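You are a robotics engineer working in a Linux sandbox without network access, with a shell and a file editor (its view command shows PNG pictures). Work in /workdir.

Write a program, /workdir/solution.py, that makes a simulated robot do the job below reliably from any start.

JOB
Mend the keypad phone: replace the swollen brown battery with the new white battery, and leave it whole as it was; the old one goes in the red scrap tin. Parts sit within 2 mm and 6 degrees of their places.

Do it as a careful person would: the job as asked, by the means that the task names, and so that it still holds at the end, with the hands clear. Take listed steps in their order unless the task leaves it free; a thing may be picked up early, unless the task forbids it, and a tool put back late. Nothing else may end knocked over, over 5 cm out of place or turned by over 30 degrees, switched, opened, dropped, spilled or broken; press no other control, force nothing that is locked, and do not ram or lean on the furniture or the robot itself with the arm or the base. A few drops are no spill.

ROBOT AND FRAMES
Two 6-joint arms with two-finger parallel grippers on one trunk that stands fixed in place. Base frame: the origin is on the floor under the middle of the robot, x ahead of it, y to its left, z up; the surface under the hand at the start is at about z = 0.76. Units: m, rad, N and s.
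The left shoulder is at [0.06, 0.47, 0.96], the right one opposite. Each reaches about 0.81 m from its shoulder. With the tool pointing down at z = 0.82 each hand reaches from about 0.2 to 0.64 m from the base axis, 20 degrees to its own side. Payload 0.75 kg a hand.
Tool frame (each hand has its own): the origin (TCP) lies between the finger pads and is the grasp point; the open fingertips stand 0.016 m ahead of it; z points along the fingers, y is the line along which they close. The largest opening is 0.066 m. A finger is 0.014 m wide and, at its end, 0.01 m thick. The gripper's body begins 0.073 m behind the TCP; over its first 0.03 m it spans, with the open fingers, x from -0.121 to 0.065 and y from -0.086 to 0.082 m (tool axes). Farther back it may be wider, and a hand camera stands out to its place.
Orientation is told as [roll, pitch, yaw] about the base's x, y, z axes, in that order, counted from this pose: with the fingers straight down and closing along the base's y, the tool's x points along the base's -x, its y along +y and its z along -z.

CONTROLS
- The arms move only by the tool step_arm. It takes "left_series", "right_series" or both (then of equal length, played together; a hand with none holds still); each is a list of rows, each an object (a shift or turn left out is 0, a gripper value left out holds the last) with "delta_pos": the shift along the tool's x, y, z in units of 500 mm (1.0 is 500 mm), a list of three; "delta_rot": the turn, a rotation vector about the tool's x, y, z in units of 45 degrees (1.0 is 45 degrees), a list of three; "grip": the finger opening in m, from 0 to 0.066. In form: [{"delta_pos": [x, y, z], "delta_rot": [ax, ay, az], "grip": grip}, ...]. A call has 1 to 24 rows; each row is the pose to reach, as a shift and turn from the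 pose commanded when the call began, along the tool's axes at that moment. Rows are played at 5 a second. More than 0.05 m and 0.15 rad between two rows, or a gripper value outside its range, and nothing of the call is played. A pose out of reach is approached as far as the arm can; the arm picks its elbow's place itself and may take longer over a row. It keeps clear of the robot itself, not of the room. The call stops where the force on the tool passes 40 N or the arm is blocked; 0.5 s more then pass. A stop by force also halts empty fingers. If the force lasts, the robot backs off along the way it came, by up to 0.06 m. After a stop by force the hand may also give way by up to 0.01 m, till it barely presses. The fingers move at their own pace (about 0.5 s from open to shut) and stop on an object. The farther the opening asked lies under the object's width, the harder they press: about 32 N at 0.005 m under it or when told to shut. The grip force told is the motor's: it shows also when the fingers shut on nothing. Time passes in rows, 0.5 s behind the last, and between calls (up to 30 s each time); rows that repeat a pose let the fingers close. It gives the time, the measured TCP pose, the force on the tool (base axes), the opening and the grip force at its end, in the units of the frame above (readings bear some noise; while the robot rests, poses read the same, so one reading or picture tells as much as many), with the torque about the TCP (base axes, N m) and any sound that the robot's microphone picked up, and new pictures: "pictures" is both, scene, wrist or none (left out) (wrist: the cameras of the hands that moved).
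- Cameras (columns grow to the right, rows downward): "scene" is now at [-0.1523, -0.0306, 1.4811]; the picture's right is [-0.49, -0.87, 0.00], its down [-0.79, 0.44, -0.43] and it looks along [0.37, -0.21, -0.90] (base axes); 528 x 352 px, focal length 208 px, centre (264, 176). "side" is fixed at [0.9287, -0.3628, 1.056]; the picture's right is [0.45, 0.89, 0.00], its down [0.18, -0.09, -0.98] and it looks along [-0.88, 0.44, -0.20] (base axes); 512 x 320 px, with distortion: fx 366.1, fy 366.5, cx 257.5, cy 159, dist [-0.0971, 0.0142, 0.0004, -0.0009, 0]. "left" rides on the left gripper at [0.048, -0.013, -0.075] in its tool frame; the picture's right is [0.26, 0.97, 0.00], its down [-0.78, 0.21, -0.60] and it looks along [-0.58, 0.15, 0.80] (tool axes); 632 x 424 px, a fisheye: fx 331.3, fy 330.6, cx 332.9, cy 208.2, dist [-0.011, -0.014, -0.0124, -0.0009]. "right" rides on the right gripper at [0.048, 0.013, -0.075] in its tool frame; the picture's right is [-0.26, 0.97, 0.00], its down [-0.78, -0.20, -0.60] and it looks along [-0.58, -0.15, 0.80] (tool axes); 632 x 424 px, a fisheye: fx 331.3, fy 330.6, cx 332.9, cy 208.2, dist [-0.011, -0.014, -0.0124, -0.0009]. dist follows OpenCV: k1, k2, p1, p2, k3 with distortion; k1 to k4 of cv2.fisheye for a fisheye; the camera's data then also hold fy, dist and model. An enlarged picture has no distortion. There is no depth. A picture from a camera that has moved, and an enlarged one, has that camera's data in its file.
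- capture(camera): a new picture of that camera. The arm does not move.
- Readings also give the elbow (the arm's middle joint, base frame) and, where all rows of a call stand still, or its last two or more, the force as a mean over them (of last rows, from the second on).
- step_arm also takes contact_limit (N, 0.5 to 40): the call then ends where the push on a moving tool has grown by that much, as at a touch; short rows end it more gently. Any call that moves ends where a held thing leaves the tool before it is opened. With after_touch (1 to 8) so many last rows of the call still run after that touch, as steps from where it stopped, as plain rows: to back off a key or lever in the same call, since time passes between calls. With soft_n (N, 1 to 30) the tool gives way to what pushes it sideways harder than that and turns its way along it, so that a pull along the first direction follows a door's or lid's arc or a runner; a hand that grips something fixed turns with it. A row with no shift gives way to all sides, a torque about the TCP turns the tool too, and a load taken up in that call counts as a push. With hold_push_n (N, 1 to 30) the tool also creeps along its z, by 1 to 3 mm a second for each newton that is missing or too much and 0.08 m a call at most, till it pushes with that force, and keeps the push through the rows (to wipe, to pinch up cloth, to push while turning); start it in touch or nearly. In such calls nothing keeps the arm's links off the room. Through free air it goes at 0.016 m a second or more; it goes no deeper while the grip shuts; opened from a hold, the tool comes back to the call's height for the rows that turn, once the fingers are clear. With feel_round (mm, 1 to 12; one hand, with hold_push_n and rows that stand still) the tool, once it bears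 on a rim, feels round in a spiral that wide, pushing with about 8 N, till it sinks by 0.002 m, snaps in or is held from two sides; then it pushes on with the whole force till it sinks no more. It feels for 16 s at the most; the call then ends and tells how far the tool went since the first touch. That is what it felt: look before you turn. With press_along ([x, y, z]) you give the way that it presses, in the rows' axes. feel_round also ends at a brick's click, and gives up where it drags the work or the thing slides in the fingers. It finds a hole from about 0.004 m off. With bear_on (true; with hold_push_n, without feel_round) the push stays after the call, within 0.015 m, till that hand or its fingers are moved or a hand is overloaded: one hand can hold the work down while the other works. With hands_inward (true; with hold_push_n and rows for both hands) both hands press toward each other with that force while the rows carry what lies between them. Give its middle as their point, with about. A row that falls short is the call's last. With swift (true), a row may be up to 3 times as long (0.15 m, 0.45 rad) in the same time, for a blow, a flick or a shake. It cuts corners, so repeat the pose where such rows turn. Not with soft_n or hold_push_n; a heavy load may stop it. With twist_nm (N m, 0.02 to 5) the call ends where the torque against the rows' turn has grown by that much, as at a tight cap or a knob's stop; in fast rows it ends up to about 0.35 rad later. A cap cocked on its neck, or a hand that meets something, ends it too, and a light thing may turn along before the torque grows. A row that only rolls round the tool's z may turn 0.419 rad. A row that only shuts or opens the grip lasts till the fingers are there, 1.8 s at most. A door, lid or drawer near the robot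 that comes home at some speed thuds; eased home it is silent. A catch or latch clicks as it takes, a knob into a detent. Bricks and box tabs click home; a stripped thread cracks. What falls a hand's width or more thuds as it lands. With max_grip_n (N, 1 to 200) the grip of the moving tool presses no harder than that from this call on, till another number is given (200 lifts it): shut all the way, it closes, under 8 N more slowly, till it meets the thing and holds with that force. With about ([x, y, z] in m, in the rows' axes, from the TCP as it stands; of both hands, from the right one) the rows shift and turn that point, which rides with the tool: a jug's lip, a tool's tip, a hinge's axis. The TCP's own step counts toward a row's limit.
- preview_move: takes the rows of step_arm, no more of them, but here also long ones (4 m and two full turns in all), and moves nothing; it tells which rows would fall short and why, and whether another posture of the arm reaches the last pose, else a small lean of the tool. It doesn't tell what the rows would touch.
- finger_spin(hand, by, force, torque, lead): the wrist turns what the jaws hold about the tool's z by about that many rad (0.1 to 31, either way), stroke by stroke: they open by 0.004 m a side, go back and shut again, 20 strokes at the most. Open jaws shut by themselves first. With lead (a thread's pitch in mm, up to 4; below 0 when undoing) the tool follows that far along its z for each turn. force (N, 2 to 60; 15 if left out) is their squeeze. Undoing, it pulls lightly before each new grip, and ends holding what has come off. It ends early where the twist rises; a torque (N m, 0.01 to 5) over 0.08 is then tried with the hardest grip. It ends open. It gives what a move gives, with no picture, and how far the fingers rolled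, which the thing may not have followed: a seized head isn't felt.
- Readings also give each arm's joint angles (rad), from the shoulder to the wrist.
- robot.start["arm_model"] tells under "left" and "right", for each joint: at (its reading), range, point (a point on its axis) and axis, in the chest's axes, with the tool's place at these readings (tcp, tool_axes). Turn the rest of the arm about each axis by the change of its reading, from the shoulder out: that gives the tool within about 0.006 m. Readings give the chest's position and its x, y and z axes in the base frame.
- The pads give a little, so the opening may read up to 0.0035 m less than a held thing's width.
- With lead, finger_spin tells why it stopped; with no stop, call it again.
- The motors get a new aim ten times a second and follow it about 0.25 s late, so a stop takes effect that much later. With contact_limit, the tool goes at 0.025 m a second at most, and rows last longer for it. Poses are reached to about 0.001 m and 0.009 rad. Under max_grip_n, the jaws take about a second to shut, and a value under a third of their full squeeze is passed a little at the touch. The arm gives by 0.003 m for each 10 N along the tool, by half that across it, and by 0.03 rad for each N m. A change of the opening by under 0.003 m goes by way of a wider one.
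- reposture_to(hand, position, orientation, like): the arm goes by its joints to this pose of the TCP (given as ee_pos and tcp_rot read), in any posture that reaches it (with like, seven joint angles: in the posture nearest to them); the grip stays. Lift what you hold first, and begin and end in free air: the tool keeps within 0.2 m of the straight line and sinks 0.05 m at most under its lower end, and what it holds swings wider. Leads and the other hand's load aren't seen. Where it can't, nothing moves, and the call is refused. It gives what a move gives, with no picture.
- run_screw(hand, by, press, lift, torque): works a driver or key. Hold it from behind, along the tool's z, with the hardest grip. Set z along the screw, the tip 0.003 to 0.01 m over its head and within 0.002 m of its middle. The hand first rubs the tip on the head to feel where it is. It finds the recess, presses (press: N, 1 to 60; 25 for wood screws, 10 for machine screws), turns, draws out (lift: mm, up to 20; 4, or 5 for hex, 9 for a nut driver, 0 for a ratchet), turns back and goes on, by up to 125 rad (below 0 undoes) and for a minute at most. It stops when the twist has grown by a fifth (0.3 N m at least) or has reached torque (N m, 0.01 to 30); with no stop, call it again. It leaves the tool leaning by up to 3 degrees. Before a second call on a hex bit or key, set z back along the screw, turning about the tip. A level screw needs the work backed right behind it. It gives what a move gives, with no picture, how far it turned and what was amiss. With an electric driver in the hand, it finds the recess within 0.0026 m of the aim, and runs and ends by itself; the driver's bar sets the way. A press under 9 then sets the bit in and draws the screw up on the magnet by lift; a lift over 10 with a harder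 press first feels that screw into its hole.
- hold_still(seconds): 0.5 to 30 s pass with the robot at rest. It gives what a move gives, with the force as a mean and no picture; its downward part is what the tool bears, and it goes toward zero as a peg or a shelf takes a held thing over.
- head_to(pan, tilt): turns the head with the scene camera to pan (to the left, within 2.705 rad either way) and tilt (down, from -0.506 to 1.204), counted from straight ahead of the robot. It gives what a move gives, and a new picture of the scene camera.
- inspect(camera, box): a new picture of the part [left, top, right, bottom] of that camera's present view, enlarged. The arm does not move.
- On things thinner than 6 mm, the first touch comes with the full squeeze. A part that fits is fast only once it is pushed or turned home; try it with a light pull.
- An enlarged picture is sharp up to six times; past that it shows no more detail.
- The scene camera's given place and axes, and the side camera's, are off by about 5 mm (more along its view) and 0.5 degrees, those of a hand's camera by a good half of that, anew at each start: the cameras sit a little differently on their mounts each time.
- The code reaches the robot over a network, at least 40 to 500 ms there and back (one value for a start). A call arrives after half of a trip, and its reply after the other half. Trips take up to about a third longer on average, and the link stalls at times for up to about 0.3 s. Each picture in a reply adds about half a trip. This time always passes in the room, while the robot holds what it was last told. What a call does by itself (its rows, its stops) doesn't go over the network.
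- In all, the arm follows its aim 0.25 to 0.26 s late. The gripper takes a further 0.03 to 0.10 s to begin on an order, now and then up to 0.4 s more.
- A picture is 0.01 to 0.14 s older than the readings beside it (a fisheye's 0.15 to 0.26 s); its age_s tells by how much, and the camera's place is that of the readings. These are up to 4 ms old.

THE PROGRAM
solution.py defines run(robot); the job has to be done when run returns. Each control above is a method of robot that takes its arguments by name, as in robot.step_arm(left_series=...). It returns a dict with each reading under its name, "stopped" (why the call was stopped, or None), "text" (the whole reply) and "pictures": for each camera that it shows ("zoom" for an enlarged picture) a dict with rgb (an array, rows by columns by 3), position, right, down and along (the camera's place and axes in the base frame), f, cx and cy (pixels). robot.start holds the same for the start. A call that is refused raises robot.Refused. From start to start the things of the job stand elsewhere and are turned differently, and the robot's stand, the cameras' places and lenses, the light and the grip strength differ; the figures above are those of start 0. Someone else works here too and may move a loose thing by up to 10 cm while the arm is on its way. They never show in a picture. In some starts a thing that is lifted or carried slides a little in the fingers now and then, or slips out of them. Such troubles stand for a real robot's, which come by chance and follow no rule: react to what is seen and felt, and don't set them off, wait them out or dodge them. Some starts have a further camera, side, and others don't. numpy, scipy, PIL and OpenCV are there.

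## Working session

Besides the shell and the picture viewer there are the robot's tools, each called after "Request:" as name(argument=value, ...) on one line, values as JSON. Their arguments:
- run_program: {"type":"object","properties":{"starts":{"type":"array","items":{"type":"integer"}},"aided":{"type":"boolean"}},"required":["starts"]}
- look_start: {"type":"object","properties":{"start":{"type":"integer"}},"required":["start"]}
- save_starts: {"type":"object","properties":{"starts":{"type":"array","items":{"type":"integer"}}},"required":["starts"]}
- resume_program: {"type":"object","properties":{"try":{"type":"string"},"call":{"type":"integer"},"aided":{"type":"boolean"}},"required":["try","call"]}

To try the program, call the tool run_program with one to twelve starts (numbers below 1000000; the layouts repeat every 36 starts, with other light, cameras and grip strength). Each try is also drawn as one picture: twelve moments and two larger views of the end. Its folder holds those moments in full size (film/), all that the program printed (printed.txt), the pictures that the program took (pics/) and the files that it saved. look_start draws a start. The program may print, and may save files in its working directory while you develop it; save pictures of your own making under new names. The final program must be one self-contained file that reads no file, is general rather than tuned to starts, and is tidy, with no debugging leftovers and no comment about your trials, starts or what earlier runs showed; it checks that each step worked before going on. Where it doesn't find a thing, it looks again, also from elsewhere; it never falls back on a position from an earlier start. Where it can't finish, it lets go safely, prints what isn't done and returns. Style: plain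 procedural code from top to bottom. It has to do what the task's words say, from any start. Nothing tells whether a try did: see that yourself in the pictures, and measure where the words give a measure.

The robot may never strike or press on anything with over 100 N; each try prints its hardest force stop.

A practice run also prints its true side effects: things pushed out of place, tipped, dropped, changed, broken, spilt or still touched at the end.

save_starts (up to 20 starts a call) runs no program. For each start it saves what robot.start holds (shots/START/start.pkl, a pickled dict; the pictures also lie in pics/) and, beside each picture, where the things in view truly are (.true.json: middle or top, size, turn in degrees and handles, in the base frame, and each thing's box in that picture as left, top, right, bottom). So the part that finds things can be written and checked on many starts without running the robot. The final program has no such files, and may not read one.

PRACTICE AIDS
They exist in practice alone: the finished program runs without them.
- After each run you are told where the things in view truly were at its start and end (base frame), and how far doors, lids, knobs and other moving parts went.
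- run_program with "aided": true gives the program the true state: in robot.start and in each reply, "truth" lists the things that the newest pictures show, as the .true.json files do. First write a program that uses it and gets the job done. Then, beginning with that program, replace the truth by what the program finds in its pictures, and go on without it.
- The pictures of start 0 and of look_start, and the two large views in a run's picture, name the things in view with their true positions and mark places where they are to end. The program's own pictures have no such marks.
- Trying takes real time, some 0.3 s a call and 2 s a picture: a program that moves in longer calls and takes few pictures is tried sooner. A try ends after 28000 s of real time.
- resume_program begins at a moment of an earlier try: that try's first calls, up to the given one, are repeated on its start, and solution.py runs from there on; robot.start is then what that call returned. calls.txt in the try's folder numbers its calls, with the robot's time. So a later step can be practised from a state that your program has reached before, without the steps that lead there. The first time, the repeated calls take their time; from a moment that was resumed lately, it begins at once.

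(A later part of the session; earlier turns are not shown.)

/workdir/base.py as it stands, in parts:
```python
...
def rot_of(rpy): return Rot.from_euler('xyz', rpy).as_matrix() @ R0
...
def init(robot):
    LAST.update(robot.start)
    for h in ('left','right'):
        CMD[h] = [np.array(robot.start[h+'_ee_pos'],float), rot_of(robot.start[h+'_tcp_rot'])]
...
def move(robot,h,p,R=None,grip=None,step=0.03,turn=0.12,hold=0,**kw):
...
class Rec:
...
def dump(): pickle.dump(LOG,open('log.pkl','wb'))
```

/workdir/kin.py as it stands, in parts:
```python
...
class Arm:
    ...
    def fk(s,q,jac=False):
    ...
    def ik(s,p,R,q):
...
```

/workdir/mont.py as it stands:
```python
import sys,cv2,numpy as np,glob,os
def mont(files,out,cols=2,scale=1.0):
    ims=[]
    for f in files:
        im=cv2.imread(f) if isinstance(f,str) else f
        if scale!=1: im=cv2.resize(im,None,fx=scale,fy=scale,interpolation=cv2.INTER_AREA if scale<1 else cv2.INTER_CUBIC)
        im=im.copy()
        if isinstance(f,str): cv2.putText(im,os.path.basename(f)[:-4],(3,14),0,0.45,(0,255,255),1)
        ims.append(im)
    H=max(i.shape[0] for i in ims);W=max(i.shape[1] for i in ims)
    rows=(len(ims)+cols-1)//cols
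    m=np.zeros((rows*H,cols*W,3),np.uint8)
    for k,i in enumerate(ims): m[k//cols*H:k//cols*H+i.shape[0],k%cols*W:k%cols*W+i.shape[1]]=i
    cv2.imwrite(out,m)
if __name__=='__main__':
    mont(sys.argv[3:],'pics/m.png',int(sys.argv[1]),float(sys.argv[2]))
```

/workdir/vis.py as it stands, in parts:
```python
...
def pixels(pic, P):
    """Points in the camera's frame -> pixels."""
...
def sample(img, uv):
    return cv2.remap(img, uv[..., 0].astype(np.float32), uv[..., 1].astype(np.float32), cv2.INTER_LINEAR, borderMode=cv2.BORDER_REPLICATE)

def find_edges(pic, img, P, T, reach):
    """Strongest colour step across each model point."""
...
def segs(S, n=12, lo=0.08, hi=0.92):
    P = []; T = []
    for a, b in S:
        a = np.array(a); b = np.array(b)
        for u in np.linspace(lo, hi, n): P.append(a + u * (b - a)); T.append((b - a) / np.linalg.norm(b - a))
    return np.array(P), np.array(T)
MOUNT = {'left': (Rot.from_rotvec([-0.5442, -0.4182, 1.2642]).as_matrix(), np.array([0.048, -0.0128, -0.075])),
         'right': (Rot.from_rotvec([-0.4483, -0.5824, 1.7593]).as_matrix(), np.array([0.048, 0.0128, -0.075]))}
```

View /workdir/pics/m.png

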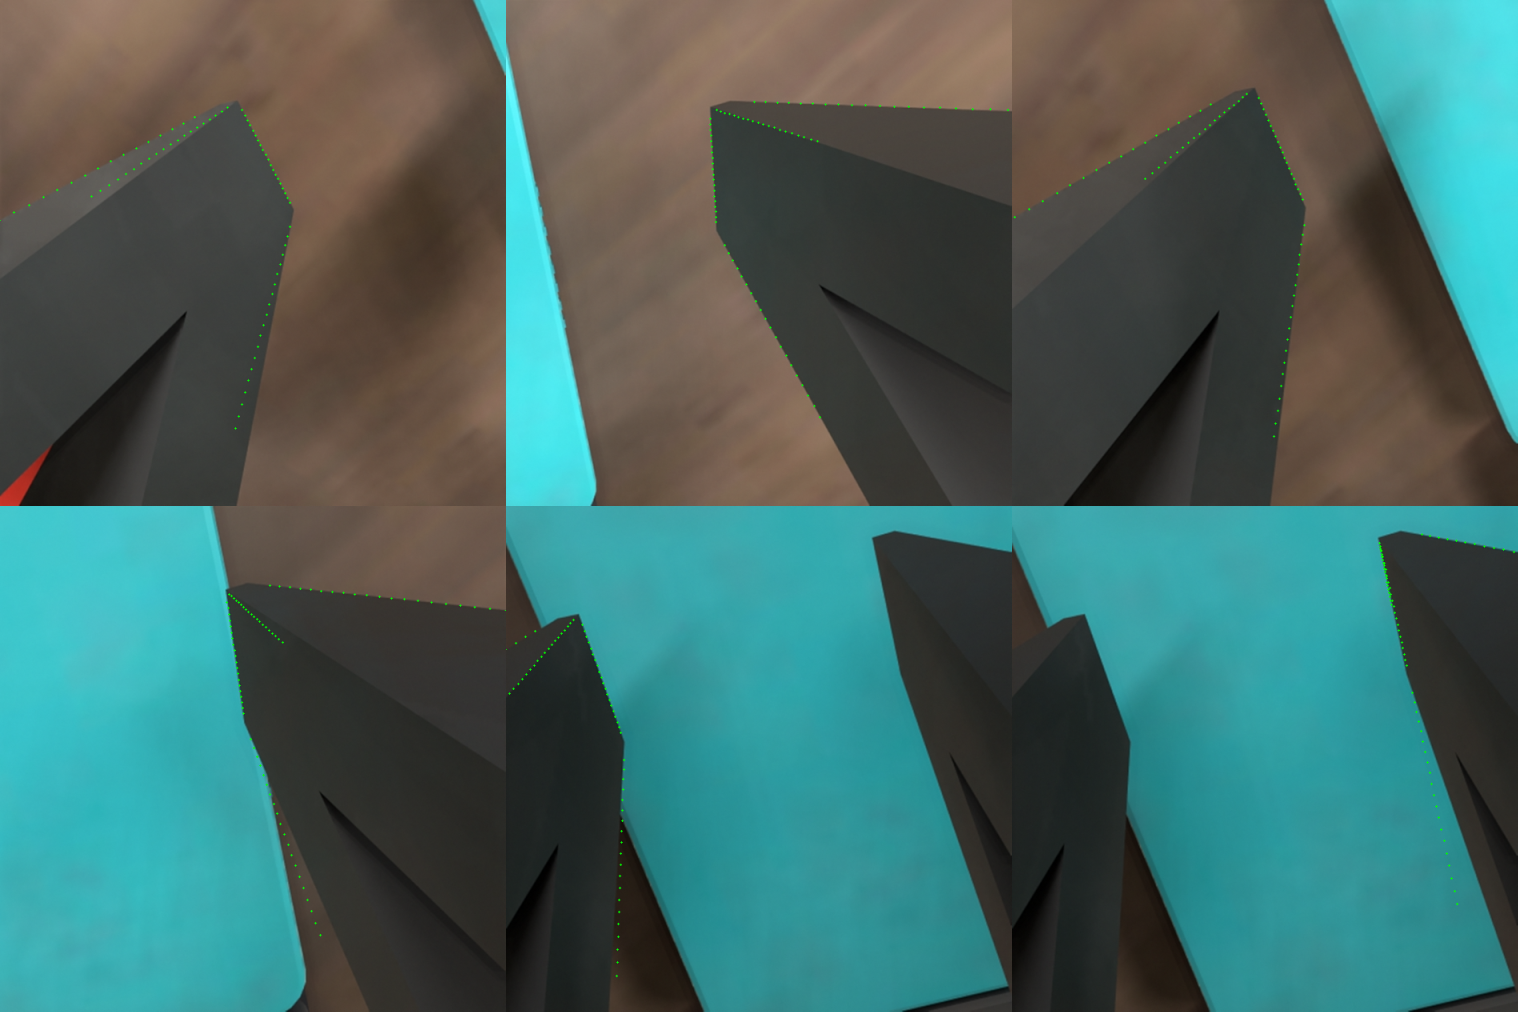

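```bash
cd /workdir; cat > cal1.py <<'E'
import pickle,numpy as np,cv2
from scipy.optimize import least_squares
from vis import *
import mont
np.set_printoptions(suppress=True,linewidth=200,precision=3)
L=pickle.load(open('runs/006_start0/log.pkl','rb'))
Z=[o['pictures']['zoom'] for n,k,o,c in L if n=='inspect']
F=[o['pictures']['right'] for n,k,o,c in L if n=='step_arm' and 'right' in o['pictures']]
Rc,tc=MOUNT['right']
def model(x,s,g):
    xa,za,xb,zb,ta,y0,dg=x[:7]
    sb,sby,so,sy,si,siy=x[7:13] if s<0 else x[13:19]
    y=y0+s*(g/2+dg); Ln=0.025
    S=[([xa,y,za],[xb,y,zb]),([xb,y,zb],[xb-sb*Ln,y+s*sby*Ln,zb-Ln]),([xa,y+s*ta,za],[xa+so*Ln,y+s*(ta+sy*Ln),za-Ln]),([xa,y,za],[xa+si*Ln,y+s*siy*Ln,za-Ln])]
    return S
hand=[(0,-1,.0658,[(237,505),(0,219),(219,105),(0,278)]),(1,1,.0658,[(362,505),(505,111),(224,101),(505,205)]),(2,-1,.0402,[(258,505),(0,217),(224,93),(0,307)]),(3,1,.0402,[(369,505),(505,104),(248,78),(505,265)])]
x0=np.array([.01097,.0156,.00088,.0157,.0018,.00247,0]+[.2,.1,.2,.4,.2,.1]*2)
def r0(y):
    x=x0.copy();x[7:19]=np.r_[y,y];r=[]
    for i,s,g,pts in hand:
        S=model(x,s,g)
        for k,uv in zip((1,2,2,3),pts):
            a,b=pixels(Z[i],(np.array(S[k])-tc)@Rr);d=(b-a)/np.linalg.norm(b-a);e=np.array(uv)/.8-a;r.append(d[0]*e[1]-d[1]*e[0])
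    return r
Rr=Rc@Rot.from_rotvec([.00095,.0048,.0043]).as_matrix()
o=least_squares(r0,x0[7:13]);x0[7:19]=np.r_[o.x,o.x];print(x0,o.fun)
views=[(Z[0],-1,.066),(Z[1],1,.066),(Z[2],-1,.04),(Z[3],1,.04),(Z[4],-1,.02),(Z[4],1,.02)]
x=np.r_[x0,.00095,.0048,.0043]
def pts(x,s,g):
    P,T=segs(model(x,s,g),20);R=Rc@Rot.from_rotvec(x[19:22]).as_matrix();return (P-tc)@R,T@R
for reach in (20,10,5,3,3):
    M=[find_edges(p,cv2.GaussianBlur(p['rgb'].astype(np.float32),(0,0),0.8),*pts(x,s,g),reach) for p,s,g in views]
    def res(x): return np.concatenate([((pixels(p,pts(x,s,g)[0])-m[0])*m[1]).sum(1)*np.minimum(m[2]/6,1) for (p,s,g),m in zip(views,M)]+[x[19:22]/0.01])
    o=least_squares(res,x,loss='cauchy',f_scale=reach/8,x_scale='jac');x=o.x;print(x*1000,np.median(np.abs(o.fun)))
ims=[]
for p,s,g in views:
    im=p['rgb'][...,::-1].copy()
    for u in pixels(p,pts(x,s,g)[0]): cv2.circle(im,(int(round(u[0])),int(round(u[1]))),1,(0,255,0),-1)
    ims.append(im)
mont.mont(ims,'pics/m.png',3,0.6)
E
python3 cal1.py
```

```text
[0.011 0.016 0.001 0.016 0.002 0.002 0.    0.32  0.077 0.213 0.376 0.194 0.095 0.32  0.077 0.213 0.376 0.194 0.095] [-0.123  0.221 -0.793 -0.423  0.248  0.584 -0.252 -1.68   0.368  0.088 -4.065 -1.033 -0.034 -0.163  2.236  0.389]
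[ 11.196  15.347   1.155  15.425   1.758   2.081  -0.13  364.486 103.633 207.355 386.325 189.738  93.412 366.197  96.151 187.758 450.838 186.523 110.805   0.811   0.929   3.556] 0.1863949941413821
[ 11.176  15.386   1.141  15.446   1.736   2.138  -0.124 368.607 106.351 207.821 386.662 190.396  92.581 367.832  96.192 184.112 461.058 186.053 110.469   0.858   1.458   3.779] 0.1673419998758517
[ 11.15   15.436   1.125  15.462   1.722   2.147  -0.117 367.654 105.734 208.453 386.025 191.377  90.931 367.687  95.881 184.469 459.533 186.17  109.876   0.773   1.575   3.959] 0.15657501106159388
[ 11.111  15.472   1.1    15.487   1.734   2.164  -0.11  366.609 105.13  210.483 379.702 192.431  90.085 366.562  95.345 185.703 456.228 187.136 109.053   0.625   1.806   4.083] 0.14143272978891697
[ 11.113  15.479   1.096  15.483   1.722   2.161  -0.111 366.403 105.181 210.494 379.913 192.231  89.899 366.242  95.293 184.844 458.465 187.022 108.984   0.621   1.772   4.123] 0.13759441461933608
```

View /workdir/pics/m.png

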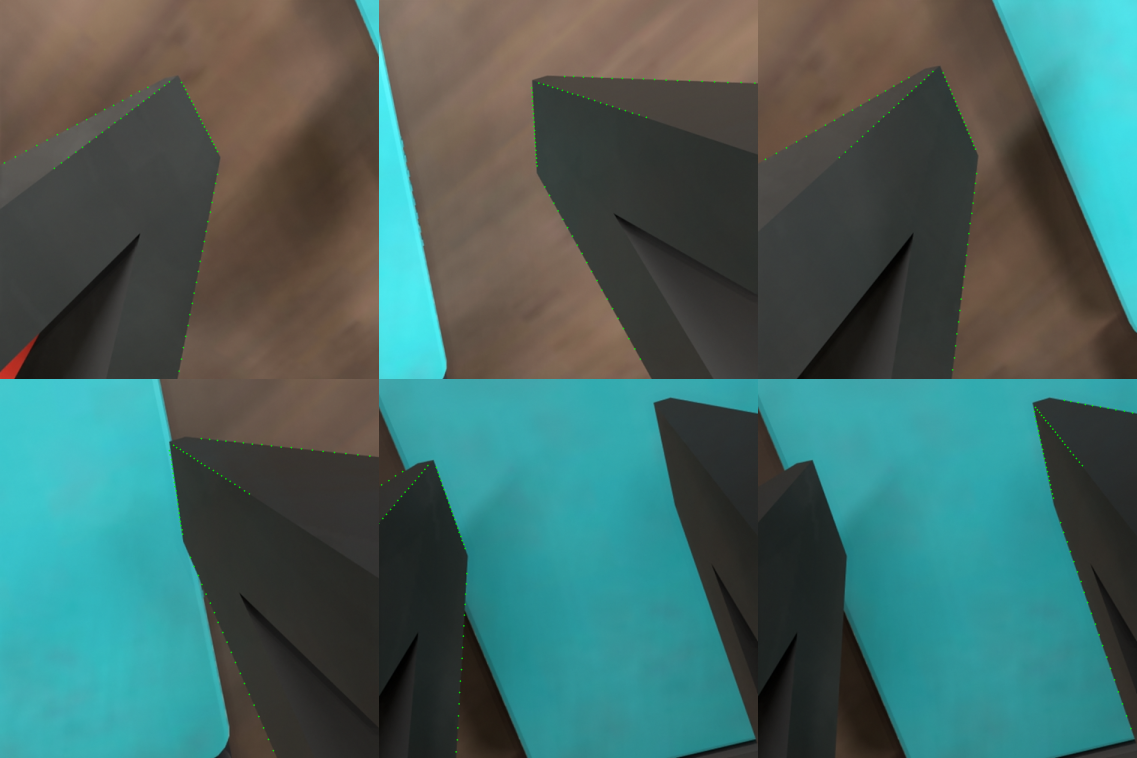

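```bash
cd /workdir; cat > cal2.py <<'E'
import pickle,numpy as np,cv2
from scipy.optimize import least_squares
from vis import *
import mont
np.set_printoptions(suppress=True,linewidth=200,precision=2)
def fingers(g):
    S=[]
    for s,(sby,so,sy) in ((-1,(.105,.2105,.380)),(1,(.095,.185,.458))):
        y=s*(g/2-.0001); a=np.array([.005,y,.016]); b=np.array([-.005,y,.016]); c=a+[0,s*.0017,0]
        S+=[(a,b),(b,b+.025*np.array([-.366,s*sby,-1])),(c,c+.02*np.array([so,s*sy,-1]))]
    return segs(S,14)
def calib(pic,h,g):
    Rc,tc=MOUNT[h]; P,T=fingers(g)
    img=cv2.GaussianBlur(pic['rgb'].astype(np.float32),(0,0),0.7)
    big=cv2.GaussianBlur(img,(0,0),1.0)
    gx=cv2.Sobel(big,-1,1,0)/8;gy=cv2.Sobel(big,-1,0,1)/8
    r=np.arange(-.009,.0091,.0006)
    D=np.stack(np.meshgrid(r,r,r,indexing='ij'),-1).reshape(-1,3)+[.005,0,0]
    uv0=pixels(pic,(P-tc)@Rc);t=pixels(pic,(P+1e-4*T-tc)@Rc)-uv0;t/=np.linalg.norm(t,axis=1,keepdims=True)
    uv=pixels(pic,(P[None]+D[:,None]-tc)@Rc)
    sc=np.minimum(np.linalg.norm(sample(gx,uv)*t[:,1,None]-sample(gy,uv)*t[:,0,None],axis=2),6).mean(1)
    x=np.r_[D[sc.argmax()],0,0,0]
    def pts(x):
        R=Rc@Rot.from_rotvec(x[3:]).as_matrix(); return (P+x[:3]-tc)@R,T@R
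    for reach in (3,2,2):
        m=find_edges(pic,img,*pts(x),reach)
        o=least_squares(lambda x:np.r_[((pixels(pic,pts(x)[0])-m[0])*m[1]).sum(1)*np.minimum(m[2]/6,1),x[3:]/0.02],x,loss='cauchy',f_scale=0.3,x_scale=[1e-3]*3+[1e-2]*3);x=o.x
    return x,sc.max(),np.median(np.abs(o.fun)),pts(x)[0]
if __name__=='__main__':
  for h in ('left','right'):
    X=[]
    for s in range(36):
        st=pickle.load(open(f'shots/{s}/start.pkl','rb'))
        x,sc,e,_=calib(st['pictures'][h],h,.066); X.append(x)
        if s<10 or e>0.12: print(h,s,x*1000,round(sc,1),round(e,2))
    print(np.median(X,0)*1000,np.mean(X,0)*1000,np.std(X,0)*1000)
E
time python3 cal2.py
```

```text
left 0 [ 3.41  2.39 -2.65  6.2  20.29  5.01] 5.9 0.13
left 1 [ 3.85  4.2  -1.71 -0.61 24.44 -0.31] 5.5 0.11
left 2 [ 3.11 -0.7  -0.17  4.79  9.96  2.6 ] 5.7 0.1
left 3 [ 5.43  1.78 -1.84  0.16  9.46  0.8 ] 6.0 0.09
left 4 [ 4.27  0.49 -2.07  8.83 15.21  2.18] 5.7 0.09
left 5 [ 3.6   3.92 -1.24  2.65 13.73  4.96] 5.7 0.12
left 6 [ 0.08 -0.08  3.05  2.51 17.55  4.42] 5.8 0.11
left 7 [ 8.24 -2.22 -8.    2.36 10.66  2.13] 5.9 0.09
left 8 [ 7.78  5.71 -0.36  8.01 15.96  0.38] 6.0 0.08
left 9 [ 5.85  0.16  0.02 -2.72 14.73  1.01] 6.0 0.1
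left 11 [ 6.11 -0.46  1.69 16.98 -4.4  -0.22] 5.9 0.16
left 15 [ 0.29  4.95 -0.86  1.05 17.99 -0.26] 5.1 0.16
left 23 [ 2.97  2.4   0.87  8.33 20.1   1.41] 5.9 0.13
left 28 [ 3.05  1.98  2.16  5.99 13.06  4.2 ] 5.7 0.12
[ 3.53  1.15 -0.08  4.31 15.75  1.56] [ 3.38  1.51 -0.18  4.71 15.56  1.8 ] [2.1  1.98 2.44 3.73 5.24 2.34]
right 0 [ 6.22  2.13 -0.56 -0.23  2.73  4.12] 6.0 0.07
right 1 [ 5.79  1.94 -2.32  0.26 -2.93  1.45] 5.0 0.08
right 2 [ 6.29  0.94 -1.8  11.01  1.93  1.43] 5.4 0.1
right 3 [ 2.61 -0.15  3.11 -0.21  3.56 -1.86] 5.5 0.07
right 4 [ 4.82 -1.77 -4.75  7.02  9.14  1.26] 5.2 0.1
right 5 [ 1.64  1.89 -2.01  4.98  2.72 -0.58] 5.8 0.07
right 6 [ 5.91  0.73 -3.3   7.26  1.32  3.63] 5.9 0.08
right 7 [ 2.85 -1.52  0.63  3.87  6.93 -1.59] 6.0 0.08
right 8 [ 3.65 -1.26 -0.16  2.68 -3.66  6.82] 6.0 0.13
right 9 [ 4.47 -0.21 -1.96 -2.38  1.59  2.64] 5.9 0.09
right 12 [ 7.96  1.95 -4.52  1.86 -3.58  7.78] 6.0 0.14
[ 3.86  0.34 -0.77  3.86  1.76  1.44] [ 3.62  0.22 -0.06  3.47  1.79  1.14] [2.24 1.88 2.76 3.12 3.05 3.53]
real	1m25.019s
user	0m44.561s
sys	0m38.627s
```

```bash
cd /workdir; cat > e4.py <<'E'
def run(robot):
    robot=Rec(robot)
    init(robot)
    r=move(robot,'left',[0.33,0.30,1.04])
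    h='right'
    R=rot_of([0,0,0]); p=np.array([0.40,-0.10,0.86])
    r=move(robot,h,p,R)
    for i in range(8): r=move(robot,h,p,R)
    for i in range(6):
        r=move(robot,h,p+[0.03,0.01,0],R,step=0.01); r=move(robot,h,p,R,step=0.01)
    for i in range(4):
        r=move(robot,h,p+[0.03,0.01,0],R,step=0.002,hold=3); r=move(robot,h,p,R,step=0.002,hold=3)
    for i in range(4):
        r=move(robot,h,p+[0.0,0.0,0.06],R,step=0.01); r=move(robot,h,p,R,step=0.01)
    for i in range(3):
        r=move(robot,h,p,rot_of([0.2,0.2,0.3]),step=0.01); r=move(robot,h,p,R,step=0.01)
    for i in range(3):
        r=move(robot,h,p,rot_of([-0.2,-0.2,-0.3]),step=0.01); r=move(robot,h,p,R,step=0.01)
    r=move(robot,h,p,R)
    dump()
E
cat base.py e4.py > solution.py; cat > an4.py <<'E'
import pickle,numpy as np,sys
from kin import *
from base import rot_of
np.set_printoptions(suppress=True,linewidth=200)
L=pickle.load(open(sys.argv[1]+'/log.pkl','rb'))
A=Arm(L[0][2],'right')
qp=None
for i,(n,k,o,c) in enumerate(L[:-1]):
    if n=='step_arm' and i>1:
        q=np.array(o['right_joint angles'])[J]
        qc=A.ik(*L[i+1][3]['right'],q)
        print(i,np.round(qc*1000),np.round((qc-q)*1000),'moved',np.round((q-qp)*1000) if qp is not None else '', o['right_contact_force']); qp=q
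E
```

```text
(no output)
```

Request:
run_program(starts=[0,5])

```text
start 0: the program ran to its end; ended at 98 s after 51 calls; force stops 0; side effects: none; picture: runs/007_start0/film.png
truly, at the start (base frame, m): black keypad phone middle [0.432, -0.051, 0.768], turned -119.0 degrees; new white battery middle [0.302, -0.066, 0.763], turned 111.0 degrees; teal battery cover middle [0.415, -0.042, 0.772], turned -119.0 degrees; tin top [0.342, -0.183, 0.764], turned -106.0 degrees; red scrap tin middle [0.342, -0.183, 0.774], turned -106.0 degrees; battery rest middle [0.295, 0.046, 0.766], turned -96.0 degrees; power bank button middle [0.614, -0.145, 0.779], slid to -0.0 (shut 0.0, open 0.002); charging board middle [0.55, -0.01, 0.763], turned -86.0 degrees; cordless soldering iron middle [0.692, -0.215, 0.786], turned 0.0 degrees; red opened phone middle [0.535, 0.32, 0.764], turned -90.0 degrees; soldering iron rest middle [0.674, -0.215, 0.774], turned 0.0 degrees; wireless power bank middle [0.695, -0.12, 0.769], turned -90.0 degrees; charger power button middle [0.677, -0.032, 0.785], slid to -0.0 (shut 0.0, open 0.002); hot plate dial middle [0.685, 0.172, 0.788], turned to -50.0 degrees (shut -50.0, open 50.0)
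truly, at the end (base frame, m): black keypad phone middle [0.432, -0.051, 0.768], turned -119.0 degrees; new white battery middle [0.302, -0.066, 0.763], turned 111.0 degrees; teal battery cover middle [0.415, -0.042, 0.772], turned -119.0 degrees; tin top [0.342, -0.183, 0.764], turned -106.0 degrees; red scrap tin middle [0.342, -0.183, 0.774], turned -106.0 degrees; charging board middle [0.55, -0.01, 0.763], turned -86.0 degrees; battery rest middle [0.295, 0.046, 0.766], turned -96.0 degrees; power bank button middle [0.614, -0.145, 0.779], slid to -0.0 (shut 0.0, open 0.002); soldering iron power button middle [0.625, -0.215, 0.796], slid to -0.0 (shut 0.0, open 0.002); charger power button middle [0.677, -0.032, 0.785], slid to -0.0 (shut 0.0, open 0.002); cordless soldering iron middle [0.692, -0.215, 0.786], turned 0.0 degrees; wireless power bank middle [0.695, -0.12, 0.769], turned -90.0 degrees; soldering iron rest middle [0.674, -0.215, 0.774], turned 0.0 degrees; red opened phone middle [0.535, 0.32, 0.764], turned -90.0 degrees; battery charger middle [0.725, 0.0, 0.774], turned -90.0 degrees; charger lid middle [0.737, 0.001, 0.793], turned to -0.0 degrees (shut 0.0, open 105.0)
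truly, parts that move: power bank button slides from 0 (shut) to 2 (open) mm: -0 at the start, -0 to -0 on the way, -0 at the end; charger power button slides from 0 (shut) to 2 (open) mm: -0 at the start, -0 to -0 on the way, -0 at the end; hot plate dial turns from -50 (shut) to 50 (open) degrees: -50 at the start, -50 to -50 on the way, -50 at the end; hot plate power button slides from 0 (shut) to 2 (open) mm: -0 at the start, -0 to -0 on the way, -0 at the end; charger lid turns from 0 (shut) to 105 (open) degrees: -0 at the start, -0 to -0 on the way, -0 at the end; soldering iron power button slides from 0 (shut) to 2 (open) mm: -0 at the start, -0 to -0 on the way, -0 at the end

start 5: the program ran to its end; ended at 102 s after 51 calls; force stops 0; side effects: none; picture: runs/007_start5/film.png
truly, at the start (base frame, m): black keypad phone middle [0.424, -0.063, 0.768], turned -96.0 degrees; new white battery middle [0.473, 0.147, 0.763], turned -133.0 degrees; teal battery cover middle [0.406, -0.061, 0.772], turned -96.0 degrees; tin top [0.477, -0.191, 0.764], turned -106.0 degrees; red scrap tin middle [0.477, -0.191, 0.774], turned -106.0 degrees; battery rest middle [0.551, -0.015, 0.766], turned -96.0 degrees; charging board middle [0.65, -0.01, 0.763], turned -86.0 degrees; red opened phone middle [0.635, 0.32, 0.764], turned -90.0 degrees
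truly, at the end (base frame, m): black keypad phone middle [0.424, -0.063, 0.768], turned -96.0 degrees; new white battery middle [0.473, 0.147, 0.763], turned -133.0 degrees; teal battery cover middle [0.406, -0.061, 0.772], turned -96.0 degrees; tin top [0.477, -0.191, 0.764], turned -106.0 degrees; red scrap tin middle [0.477, -0.191, 0.774], turned -106.0 degrees; battery rest middle [0.551, -0.015, 0.766], turned -96.0 degrees; charging board middle [0.65, -0.01, 0.763], turned -86.0 degrees; power bank button middle [0.714, -0.145, 0.779], slid to -0.0 (shut 0.0, open 0.002); soldering iron power button middle [0.725, -0.215, 0.796], slid to -0.0 (shut 0.0, open 0.002); charger power button middle [0.777, -0.032, 0.785], slid to -0.0 (shut 0.0, open 0.002); cordless soldering iron middle [0.792, -0.215, 0.786], turned 0.0 degrees; soldering iron rest middle [0.774, -0.215, 0.774], turned 0.0 degrees; wireless power bank middle [0.795, -0.12, 0.769], turned -90.0 degrees; red opened phone middle [0.635, 0.32, 0.764], turned -90.0 degrees; battery charger middle [0.825, 0.0, 0.774], turned -90.0 degrees
truly, parts that move: power bank button slides from 0 (shut) to 2 (open) mm: -0 at the start, -0 to -0 on the way, -0 at the end; soldering iron power button slides from 0 (shut) to 2 (open) mm: -0 at the start, -0 to -0 on the way, -0 at the end; charger lid turns from 0 (shut) to 105 (open) degrees: -0 at the start, -0 to -0 on the way, -0 at the end; hot plate dial turns from -50 (shut) to 50 (open) degrees: -50 at the start, -50 to -50 on the way, -50 at the end; charger power button slides from 0 (shut) to 2 (open) mm: -0 at the start, -0 to -0 on the way, -0 at the end
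```

```bash
cd /workdir; export OMP_NUM_THREADS=1; python3 an4.py runs/007_start0; python3 an4.py runs/007_start5 | cut -c1-130
```

```text
2 [ 828.  620. 1325.    1. 1198.  827.] [  2.   6.   4.   3. -17.   0.] moved  [-6.7, -7.6, 0.5]
3 [ 828.  620. 1325.    1. 1198.  827.] [  2.  -0.   7.   3. -13.   0.] moved [ 0.  6. -3.  0. -4.  0.] [-6.5, -6.8, 1.4]
4 [ 828.  620. 1325.    1. 1198.  827.] [  2.  -0.   7.   3. -13.   0.] moved [0. 0. 0. 0. 0. 0.] [-5.6, -7.2, 1.0]
5 [ 828.  620. 1325.    1. 1198.  827.] [  2.  -0.   9.   3. -13.   0.] moved [ 0.  0. -2.  0.  0.  0.] [-6.5, -5.8, 1.1]
6 [ 828.  620. 1325.    1. 1198.  827.] [  2.  -0.   9.   3. -13.   0.] moved [0. 0. 0. 0. 0. 0.] [-4.6, -6.3, 0.3]
7 [ 828.  620. 1325.    1. 1198.  827.] [  2.  -0.   9.   3. -13.   0.] moved [0. 0. 0. 0. 0. 0.] [-4.8, -5.2, 1.8]
8 [ 828.  620. 1325.    1. 1198.  827.] [  1.  -1.  11.   3. -13.   0.] moved [ 1.  1. -2.  0.  0.  0.] [-3.8, -5.5, 0.5]
9 [ 828.  620. 1325.    1. 1198.  827.] [  1.  -1.  11.   3. -13.   0.] moved [0. 0. 0. 0. 0. 0.] [-3.5, -6.3, 0.6]
10 [ 828.  620. 1325.    1. 1198.  827.] [  1.  -1.  11.   3. -13.   0.] moved [0. 0. 0. 0. 0. 0.] [-4.2, -4.6, 1.3]
11 [ 799.  720. 1142.    1. 1280.  798.] [-4.  4. -3.  3. -3. -7.] moved [ -24.   95. -169.    0.   72.  -22.] [-9.1, -9.0, -1.3]
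12 [ 828.  620. 1325.    1. 1198.  827.] [  2. -36.  13.   3.  -5.   1.] moved [ 23. -60. 167.   0. -80.  21.] [9.6, 8.6, -1.8]
13 [ 799.  720. 1142.    1. 1280.  798.] [-2.  4. -6.  3.  6. -3.] moved [ -25.   60. -164.    0.   71.  -25.] [-9.0, -8.4, -1.0]
14 [ 828.  620. 1325.    1. 1198.  827.] [  4. -38.  19.   3. -10.   3.] moved [ 23. -58. 158.   0. -66.  23.] [8.2, 8.3, -0.8]
15 [ 799.  720. 1142.    1. 1280.  798.] [-2.  6. -5.  3.  2. -3.] moved [ -23.   56. -159.    0.   70.  -23.] [-9.0, -8.8, -0.7]
16 [ 828.  620. 1325.    1. 1198.  827.] [  4. -41.  23.   3. -10.   3.] moved [ 23. -53. 155.   0. -70.  23.] [8.4, 9.1, -1.2]
17 [ 799.  720. 1142.    1. 1280.  798.] [ 0.  4. -5.  3.  4. -3.] moved [ -25.   55. -155.    0.   68.  -23.] [-8.3, -8.7, 0.1]
18 [ 828.  620. 1325.    1. 1198.  827.] [  6. -36.  16.   3.  -8.   3.] moved [ 23. -60. 162.   0. -70.  23.] [8.9, 9.2, -2.1]
19 [ 799.  720. 1142.    1. 1280.  798.] [ 0.  3.  1.  3. -1. -1.] moved [ -23.   61. -168.    0.   75.  -25.] [-8.1, -8.6, -0.3]
20 [ 828.  620. 1325.    1. 1198.  827.] [  4. -40.  21.   3. -10.   3.] moved [ 25. -57. 163.   0. -73.  25.] [9.0, 8.8, -1.4]
21 [ 799.  720. 1142.    1. 1280.  798.] [ 0.  4. -3.  3.  2. -1.] moved [ -25.   56. -159.    0.   70.  -25.] [-9.2, -9.1, -0.3]
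22 [ 828.  620. 1325.    1. 1198.  827.] [  2. -36.  16.   3.  -8.   1.] moved [ 27. -60. 164.   0. -72.  27.] [8.8, 7.8, -1.5]
23 [ 799.  720. 1142.    1. 1280.  798.] [ 0.  4. -3.  1.  2. -3.] moved [ -27.   60. -164.    2.   72.  -25.] [-8.9, -8.7, -1.2]
24 [ 828.  620. 1325.    1. 1198.  827.] [  4. -40.  19.   1.  -8.   3.] moved [ 25. -56. 161.   0. -72.  23.] [9.1, 8.7, -1.3]
25 [ 799.  720. 1142.    1. 1280.  798.] [ 0. -1.  4.  1. -1. -3.] moved [ -25.   61. -168.    0.   75.  -23.] [-9.3, -8.8, 0.1]
26 [ 828.  620. 1325.    1. 1198.  827.] [  2. -36.  16.   1.  -6.   1.] moved [ 27. -65. 171.   0. -77.  25.] [8.0, 7.8, -2.4]
27 [ 799.  720. 1142.    1. 1280.  798.] [-2. -1.  4.  1. -1. -3.] moved [ -25.   65. -171.    0.   77.  -25.] [-8.8, -7.9, 0.4]
28 [ 828.  620. 1325.    1. 1198.  827.] [  4. -36.  19.   1. -10.   3.] moved [ 23. -65. 168.   0. -73.  23.] [8.7, 8.1, -1.8]
29 [ 799.  720. 1142.    1. 1280.  798.] [ 0.  3.  4.  1. -3. -3.] moved [ -25.   61. -168.    0.   75.  -23.] [-8.8, -8.8, -1.2]
30 [ 828.  620. 1325.    1. 1198.  827.] [  2. -36.  18.   1.  -8.   1.] moved [ 27. -61. 169.   0. -77.  25.] [8.2, 9.2, -1.8]
31 [ 828.  555. 1228.    1. 1359.  827.] [  2. -37.  -6.   1.   6.   1.] moved [  0. -64. -73.   0. 147.   0.] [-1.1, -0.4, -4.2]
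32 [ 828.  620. 1325.    1. 1198.  827.] [  2.   6.  18.   1. -12.   1.] moved [   0.   22.   73.    0. -143.    0.] [1.4, 2.7, 2.7]
33 [ 828.  555. 1228.    1. 1359.  827.] [  2. -37.  -2.   1.   5.   1.] moved [  0. -22. -77.   0. 144.   0.] [-0.1, -1.0, -4.6]
34 [ 828.  620. 1325.    1. 1198.  827.] [  2.   6.  18.   1. -10.   1.] moved [   0.   22.   77.    0. -146.    0.] [2.1, 2.0, 4.1]
35 [ 828.  555. 1228.    1. 1359.  827.] [  2. -35.  -6.   1.   5.   1.] moved [  0. -24. -73.   0. 146.   0.] [-1.2, -1.6, -5.1]
36 [ 828.  620. 1325.    1. 1198.  827.] [  2.   6.  16.   1. -10.   0.] moved [   0.   24.   75.    0. -146.    1.] [1.9, 1.7, 2.4]
37 [ 828.  555. 1228.    1. 1359.  827.] [  1. -33.  -6.   1.   3.   0.] moved [  1. -26. -75.   0. 148.   0.] [-0.6, 0.0, -5.5]
38 [ 828.  620. 1325.    1. 1198.  827.] [ 1.  6. 13.  1. -8.  0.] moved [   0.   26.   78.    0. -150.    0.] [1.5, 1.8, 2.8]
39 [ 724.  687. 1231.  272. 1333.  364.] [-2.  6. -3. 10.  7. -3.] moved [-101.   67.  -78.  262.  120. -460.] [-9.0, -6.9, -0.1]
40 [ 828.  620. 1325.    1. 1198.  827.] [  6. -36.  16.  -6.  -6.  12.] moved [  96.  -25.   75. -255. -122.  448.] [8.7, 9.5, -0.2]
41 [ 724.  687. 1231.  272. 1333.  364.] [-2.  6. -1.  7.  7. -8.] moved [ -96.   25.  -77.  258.  122. -443.] [-8.7, -7.4, -0.1]
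42 [ 828.  620. 1325.    1. 1198.  827.] [  6. -38.  18.  -8.  -6.   8.] moved [  96.  -23.   75. -256. -122.  447.] [9.2, 8.0, -1.5]
43 [ 724.  687. 1231.  272. 1333.  364.] [-4.  1.  4.  8.  1. -4.] moved [ -94.   28.  -80.  255.  128. -451.] [-9.6, -7.3, 0.1]
44 [ 828.  620. 1325.    1. 1198.  827.] [  6. -34.  14.  -6.  -3.  10.] moved [  94.  -32.   84. -257. -131.  449.] [8.7, 8.8, -0.9]
45 [ 928.  706. 1195. -257. 1373. 1315.] [ 5.  6. -4. -6.  5. 11.] moved [ 101.   46. -112. -258.  167.  487.] [-6.9, -9.9, -0.8]
46 [ 828.  620. 1325.    1. 1198.  827.] [ -3. -34.  16.  10. -12.  -7.] moved [ -92.  -46.  110.  242. -158. -470.] [8.7, 10.1, -1.1]
47 [ 928.  706. 1195. -257. 1373. 1315.] [ 1.  4. -1. -0.  3.  6.] moved [  96.   48. -113. -248.  160.  475.] [-6.9, -8.9, -1.2]
48 [ 828.  620. 1325.    1. 1198.  827.] [ -3. -36.  16.  10.  -6.  -6.] moved [ -96.  -46.  113.  248. -166. -476.] [7.7, 9.6, -1.6]
49 [ 928.  706. 1195. -257. 1373. 1315.] [ 3.  3.  1. -2.  1.  6.] moved [  94.   47. -115. -246.  168.  476.] [-7.0, -9.5, -1.1]
50 [ 828.  620. 1325.    1. 1198.  827.] [ -3. -36.  14.   8.  -6.  -6.] moved [ -94.  -47.  117.  248. -168. -476.] [8.0, 9.0, -2.3]
2 [ 827.  624. 1321.    1. 1197.  826.] [ -0.  15.  -4.   1. -21.  -1.] moved  [-6.6, -7.3, -0.2]
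3 [ 827.  624. 1321.    1. 1197.  826.] [ -0.  11.   0.   1. -19.  -1.] moved [ 0.  4. -4.  0. -2.  0.] [-6.8, -7.7, 0.4]
4 [ 827.  624. 1321.    1. 1197.  826.] [ -0.  11.   2.   1. -18.  -1.] moved [ 0.  0. -2.  0. -1.  0.] [-6.0, -7.8, 1.1]
5 [ 827.  624. 1321.    1. 1197.  826.] [ -0.  10.   2.   3. -18.  -1.] moved [ 0.  1.  0. -2.  0.  0.] [-5.4, -7.4, 0.6]
6 [ 827.  624. 1321.    1. 1197.  826.] [ -0.  10.   3.   3. -18.  -1.] moved [ 0.  0. -1.  0.  0.  0.] [-4.9, -5.6, 1.3]
7 [ 827.  624. 1321.    1. 1197.  826.] [ -0.  10.   3.   3. -18.  -1.] moved [0. 0. 0. 0. 0. 0.] [-4.9, -6.0, 0.1]
8 [ 827.  624. 1321.    1. 1197.  826.] [ -0.  10.   3.   3. -18.  -1.] moved [0. 0. 0. 0. 0. 0.] [-4.2, -6.2, 0.5]
9 [ 827.  624. 1321.    1. 1197.  826.] [ -0.  10.   5.   3. -18.  -1.] moved [ 0.  0. -2.  0.  0.  0.] [-3.6, -5.5, 0.4]
10 [ 827.  624. 1321.    1. 1197.  826.] [ -0.  10.   5.   3. -18.  -1.] moved [0. 0. 0. 0. 0. 0.] [-4.2, -4.3, 1.0]
11 [ 798.  724. 1138.    1. 1280.  797.] [-3. 10. -3.  3. -8. -6.] moved [ -26.  100. -175.    0.   73.  -24.] [-8.5, -10.3, -0.5]
12 [ 827.  624. 1321.    1. 1197.  826.] [  5. -34.  19.   3. -18.   4.] moved [ 21. -56. 161.   0. -73.  19.] [8.9, 8.6, -1.7]
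13 [ 798.  724. 1138.    1. 1280.  797.] [-3. 10. -9.  3. -3. -4.] moved [ -21.   56. -155.    0.   68.  -21.] [-9.2, -9.1, -0.3]
14 [ 827.  624. 1321.    1. 1197.  826.] [  3. -30.   9.   3. -11.   2.] moved [ 23. -60. 165.   0. -75.  23.] [7.4, 8.5, -2.4]
15 [ 798.  724. 1138.    1. 1280.  797.] [-1. 10. -7.  3. -1. -2.] moved [ -25.   60. -167.    0.   73.  -25.] [-8.6, -8.8, 0.1]
16 [ 827.  624. 1321.    1. 1197.  826.] [  1. -36.  21.   3. -14.  -0.] moved [ 27. -54. 155.   0. -70.  27.] [8.7, 9.3, -1.8]
17 [ 798.  724. 1138.    1. 1280.  797.] [-5. 10. -3.  3. -5. -6.] moved [ -23.   54. -159.    0.   74.  -23.] [-9.2, -8.3, -0.8]
18 [ 827.  624. 1321.    1. 1197.  826.] [  5. -29.  10.   3. -11.   4.] moved [ 19. -61. 170.   0. -77.  19.] [8.6, 9.4, -1.6]
19 [ 798.  724. 1138.    1. 1280.  797.] [ -3.  15. -14.   3.   1.  -4.] moved [ -21.   56. -159.    0.   71.  -21.] [-8.8, -9.2, 
20 [ 827.  624. 1321.    1. 1197.  826.] [  3. -30.  10.   3.  -7.   2.] moved [ 23. -55. 159.   0. -75.  23.] [8.8, 9.7, -1.2]
21 [ 798.  724. 1138.    1. 1280.  797.] [-1.  8. -0.  3. -6. -2.] moved [ -25.   62. -173.    0.   82.  -25.] [-8.9, -9.5, -0.2]
22 [ 827.  624. 1321.    1. 1197.  826.] [  5. -32.  17.   3. -14.   4.] moved [ 23. -60. 166.   0. -75.  23.] [8.4, 9.0, -1.2]
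23 [ 798.  724. 1138.    1. 1280.  797.] [-3.  5.  2.  3. -5. -4.] moved [ -21.   63. -168.    0.   74.  -21.] [-8.1, -8.3, -0.4]
24 [ 827.  624. 1321.    1. 1197.  826.] [  1. -30.  14.   3. -13.   2.] moved [ 25. -65. 171.   0. -75.  23.] [8.7, 7.8, -1.8]
25 [ 798.  724. 1138.    1. 1280.  797.] [-3. 10. -9.  3.  1. -4.] moved [ -25.   60. -160.    0.   69.  -23.] [-9.3, -8.3, -0.1]
26 [ 827.  624. 1321.    1. 1197.  826.] [  3. -30.  12.   3.  -9.   2.] moved [ 23. -60. 162.   0. -73.  23.] [8.0, 9.0, -2.4]
27 [ 798.  724. 1138.    1. 1280.  797.] [-1. 10. -3.  3. -3. -4.] moved [ -25.   60. -168.    0.   77.  -23.] [-8.9, -9.7, -0.6]
28 [ 827.  624. 1321.    1. 1197.  826.] [  1. -30.  10.   3.  -9.   2.] moved [ 27. -60. 170.   0. -77.  23.] [8.9, 8.9, -2.5]
29 [ 798.  724. 1138.    1. 1280.  797.] [-1.  8. -3.  3. -3. -2.] moved [ -27.   62. -170.    0.   77.  -25.] [-7.9, -8.4, -0.3]
30 [ 827.  624. 1321.    1. 1197.  826.] [  5. -30.  14.   3. -14.   4.] moved [ 23. -62. 166.   0. -72.  23.] [9.3, 9.4, -1.8]
31 [ 827.  559. 1225.    1. 1358.  826.] [  3. -33.  -2.   3.  -3.   2.] moved [  2. -62. -80.   0. 150.   2.] [0.2, -1.3, -4.8]
32 [ 827.  624. 1321.    1. 1197.  826.] [ 3. 13.  5.  3. -7.  2.] moved [   0.   19.   89.    0. -157.    0.] [1.3, 2.7, 2.7]
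33 [ 827.  559. 1225.    1. 1358.  826.] [  3. -33.   3.   3.  -7.   2.] moved [  0. -19. -94.   0. 161.   0.] [-0.8, -0.8, -4.1]
34 [ 827.  624. 1321.    1. 1197.  826.] [  3.  10.  12.   3. -11.   2.] moved [   0.   22.   87.    0. -157.    0.] [2.4, 1.8, 3.
35 [ 827.  559. 1225.    1. 1358.  826.] [ -2. -27. -14.   3.   4.  -3.] moved [  5. -28. -70.   0. 146.   5.] [-0.3, -1.7, -3.7]
36 [ 827.  624. 1321.    1. 1197.  826.] [-2. 13.  7.  3. -9. -3.] moved [   0.   25.   75.    0. -148.    0.] [1.7, 3.1, 2.6]
37 [ 827.  559. 1225.    1. 1358.  826.] [ -0. -31. -11.   3.   4.  -1.] moved [ -2. -21. -78.   0. 148.  -2.] [-0.7, 0.2, -5.1]
38 [ 827.  624. 1321.    1. 1197.  826.] [ -0.  11.  14.   3. -13.  -1.] moved [   0.   23.   71.    0. -144.    0.] [1.7, 1.5, 3.
39 [ 723.  691. 1226.  272. 1333.  363.] [-5. 12. -8.  8.  3. -7.] moved [ -99.   66.  -73.  266.  120. -457.] [-8.7, -6.7, -0.4]
40 [ 827.  624. 1321.    1. 1197.  826.] [  5. -25.   3.  -2.   0.   6.] moved [  94.  -30.   84. -261. -133.  450.] [9.1, 8.7, -1
41 [ 723.  691. 1226.  272. 1333.  363.] [ -1.  16. -13.   7.   3.  -2.] moved [ -98.   26.  -79.  262.  133. -455.] [-8.4, -8.1, 
42 [ 827.  624. 1321.    1. 1197.  826.] [  3. -27.   9.  -1.  -7.   4.] moved [ 100.  -24.   73. -263. -126.  457.] [8.8, 8.7, -1
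43 [ 723.  691. 1226.  272. 1333.  363.] [-3. 12. -6.  7.  0. -2.] moved [ -98.   28.  -80.  263.  129. -457.] [-8.6, -7.0, 0.2]
44 [ 827.  624. 1321.    1. 1197.  826.] [  5. -27.   7.  -2.  -7.   9.] moved [  96.  -28.   82. -262. -129.  452.] [8.8, 9.2, -1
45 [ 927.  711. 1191. -257. 1373. 1314.] [  2.  13. -10.   3.   3.   5.] moved [ 103.   47. -113. -263.  166.  492.] [-6.7, -10.0,
46 [ 827.  624. 1321.    1. 1197.  826.] [ -6. -29.   9.   8.  -7.  -7.] moved [ -92.  -45.  111.  253. -166. -476.] [7.4, 9.9, -3
47 [ 927.  711. 1191. -257. 1373. 1314.] [  4.  13. -10.  -2.   3.  12.] moved [  90.   45. -111. -248.  166.  469.] [-6.6, -9.8, 
48 [ 827.  624. 1321.    1. 1197.  826.] [ -4. -29.  10.  11.  -9.  -8.] moved [ -92.  -45.  110.  245. -164. -468.] [8.2, 9.6, -1
49 [ 927.  711. 1191. -257. 1373. 1314.] [  4.  11. -10.   1.   5.   7.] moved [  92.   47. -110. -248.  162.  473.] [-6.6, -9.7, 
50 [ 827.  624. 1321.    1. 1197.  826.] [ -4. -29.   9.   8.  -6.  -1.] moved [ -92.  -47.  111.  251. -165. -480.] [6.7, 7.8, -2
```

```bash
cd /workdir; cat >> ~/.bashrc <<'E'
export OMP_NUM_THREADS=1 OPENBLAS_NUM_THREADS=1
E
export OMP_NUM_THREADS=1; python3 - <<'E'
import pickle,numpy as np,sys
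from kin import *
from base import rot_of
np.set_printoptions(suppress=True,linewidth=200,precision=2)
E=[];N0=[];N1=[]
for d in ('runs/007_start0','runs/007_start5'):
    L=pickle.load(open(d+'/log.pkl','rb'))
    A=Arm(L[0][2],'right')
    def noise(i):
        o=L[i][2];p,R=A.fk(np.array(o['right_joint angles'])[J]);return np.r_[o['right_ee_pos']-p,Rot.from_matrix(rot_of(o['right_tcp_rot'])@R.T).as_rotvec()]*1000
    def pos(i):
        o=L[i][2];p,R=A.fk(np.array(o['right_joint angles'])[J]);return np.r_[p,Rot.from_matrix(R@rot_of([0,0,0]).T).as_rotvec()]*1000
    print(np.array([noise(i) for i in range(2,14)]))
    for par in (0,1):
        I=list(range(11+par,31,2))
        e=np.array([pos(i) for i in I]);E+=list(e-e.mean(0))
        n=np.array([noise(i-1) for i in I]);N0+=list(n-n.mean(0))
        n=np.array([noise(i) for i in I]);N1+=list(n-n.mean(0))
E,N0,N1=map(np.array,(E,N0,N1))
print(E.std(0),N0.std(0))
print([round(np.corrcoef(E[:,k],N0[:,k])[0,1],2) for k in range(6)],[round(np.corrcoef(E[:,k],N1[:,k])[0,1],2) for k in range(6)])
E
```

```text
[[-0.18  0.34 -0.31 -0.58  0.58  0.05]
 [-0.75  0.7   0.67  0.68  0.25  0.04]
 [-0.55  1.    0.77  0.68  0.25  0.04]
 [-0.86  0.75  0.31 -0.79 -0.39 -1.96]
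 [-0.06 -0.45  0.01 -0.79 -0.39 -1.96]
 [ 0.04 -0.25  0.11 -0.79 -0.39  0.04]
 [ 0.15 -0.87  0.05 -1.53  0.28 -0.96]
 [ 0.25 -0.67  0.05 -1.53 -1.72 -0.96]
 [-0.05 -0.37 -0.45 -1.53 -1.72 -0.96]
 [-1.15  0.22  0.74  0.03 -0.39  1.18]
 [ 0.19  0.16  0.49  0.85 -0.67  0.18]
 [ 0.44 -0.61  1.3   0.72  1.76 -0.83]]
[[ 1.06  0.17 -0.73 -0.22 -2.19  1.79]
 [ 0.22  0.15  0.66 -1.7  -2.83 -0.21]
 [-0.23 -0.15  0.21 -1.9   1.19  0.78]
 [-0.24  0.38  0.81  0.1   1.89  0.07]
 [-0.15  0.85 -1.37 -0.64  1.57  0.07]
 [-0.05  1.05 -1.37 -0.64  1.57  0.07]
 [ 0.05  1.15 -1.27  1.36  1.57  0.07]
 [-0.36  0.9  -1.83 -0.11  2.93  0.07]
 [-0.46  0.5  -1.73 -0.11  2.93  0.07]
 [-0.46  0.05 -1.4   1.46  1.25  1.22]
 [-0.35 -0.83 -0.72 -0.13  0.49  1.3 ]
 [ 0.24 -1.04 -1.07  3.17  1.55 -0.8 ]]
[0.72 0.62 0.61 1.29 1.09 0.86] [0.56 0.59 0.64 1.09 1.34 1.15]
[np.float64(-0.01), np.float64(-0.06), np.float64(-0.17), np.float64(-0.11), np.float64(0.23), np.float64(-0.0)] [np.float64(-0.03), np.float64(-0.39), np.float64(-0.3), np.float64(-0.52), np.float64(-0.2), np.float64(-0.61)]
```

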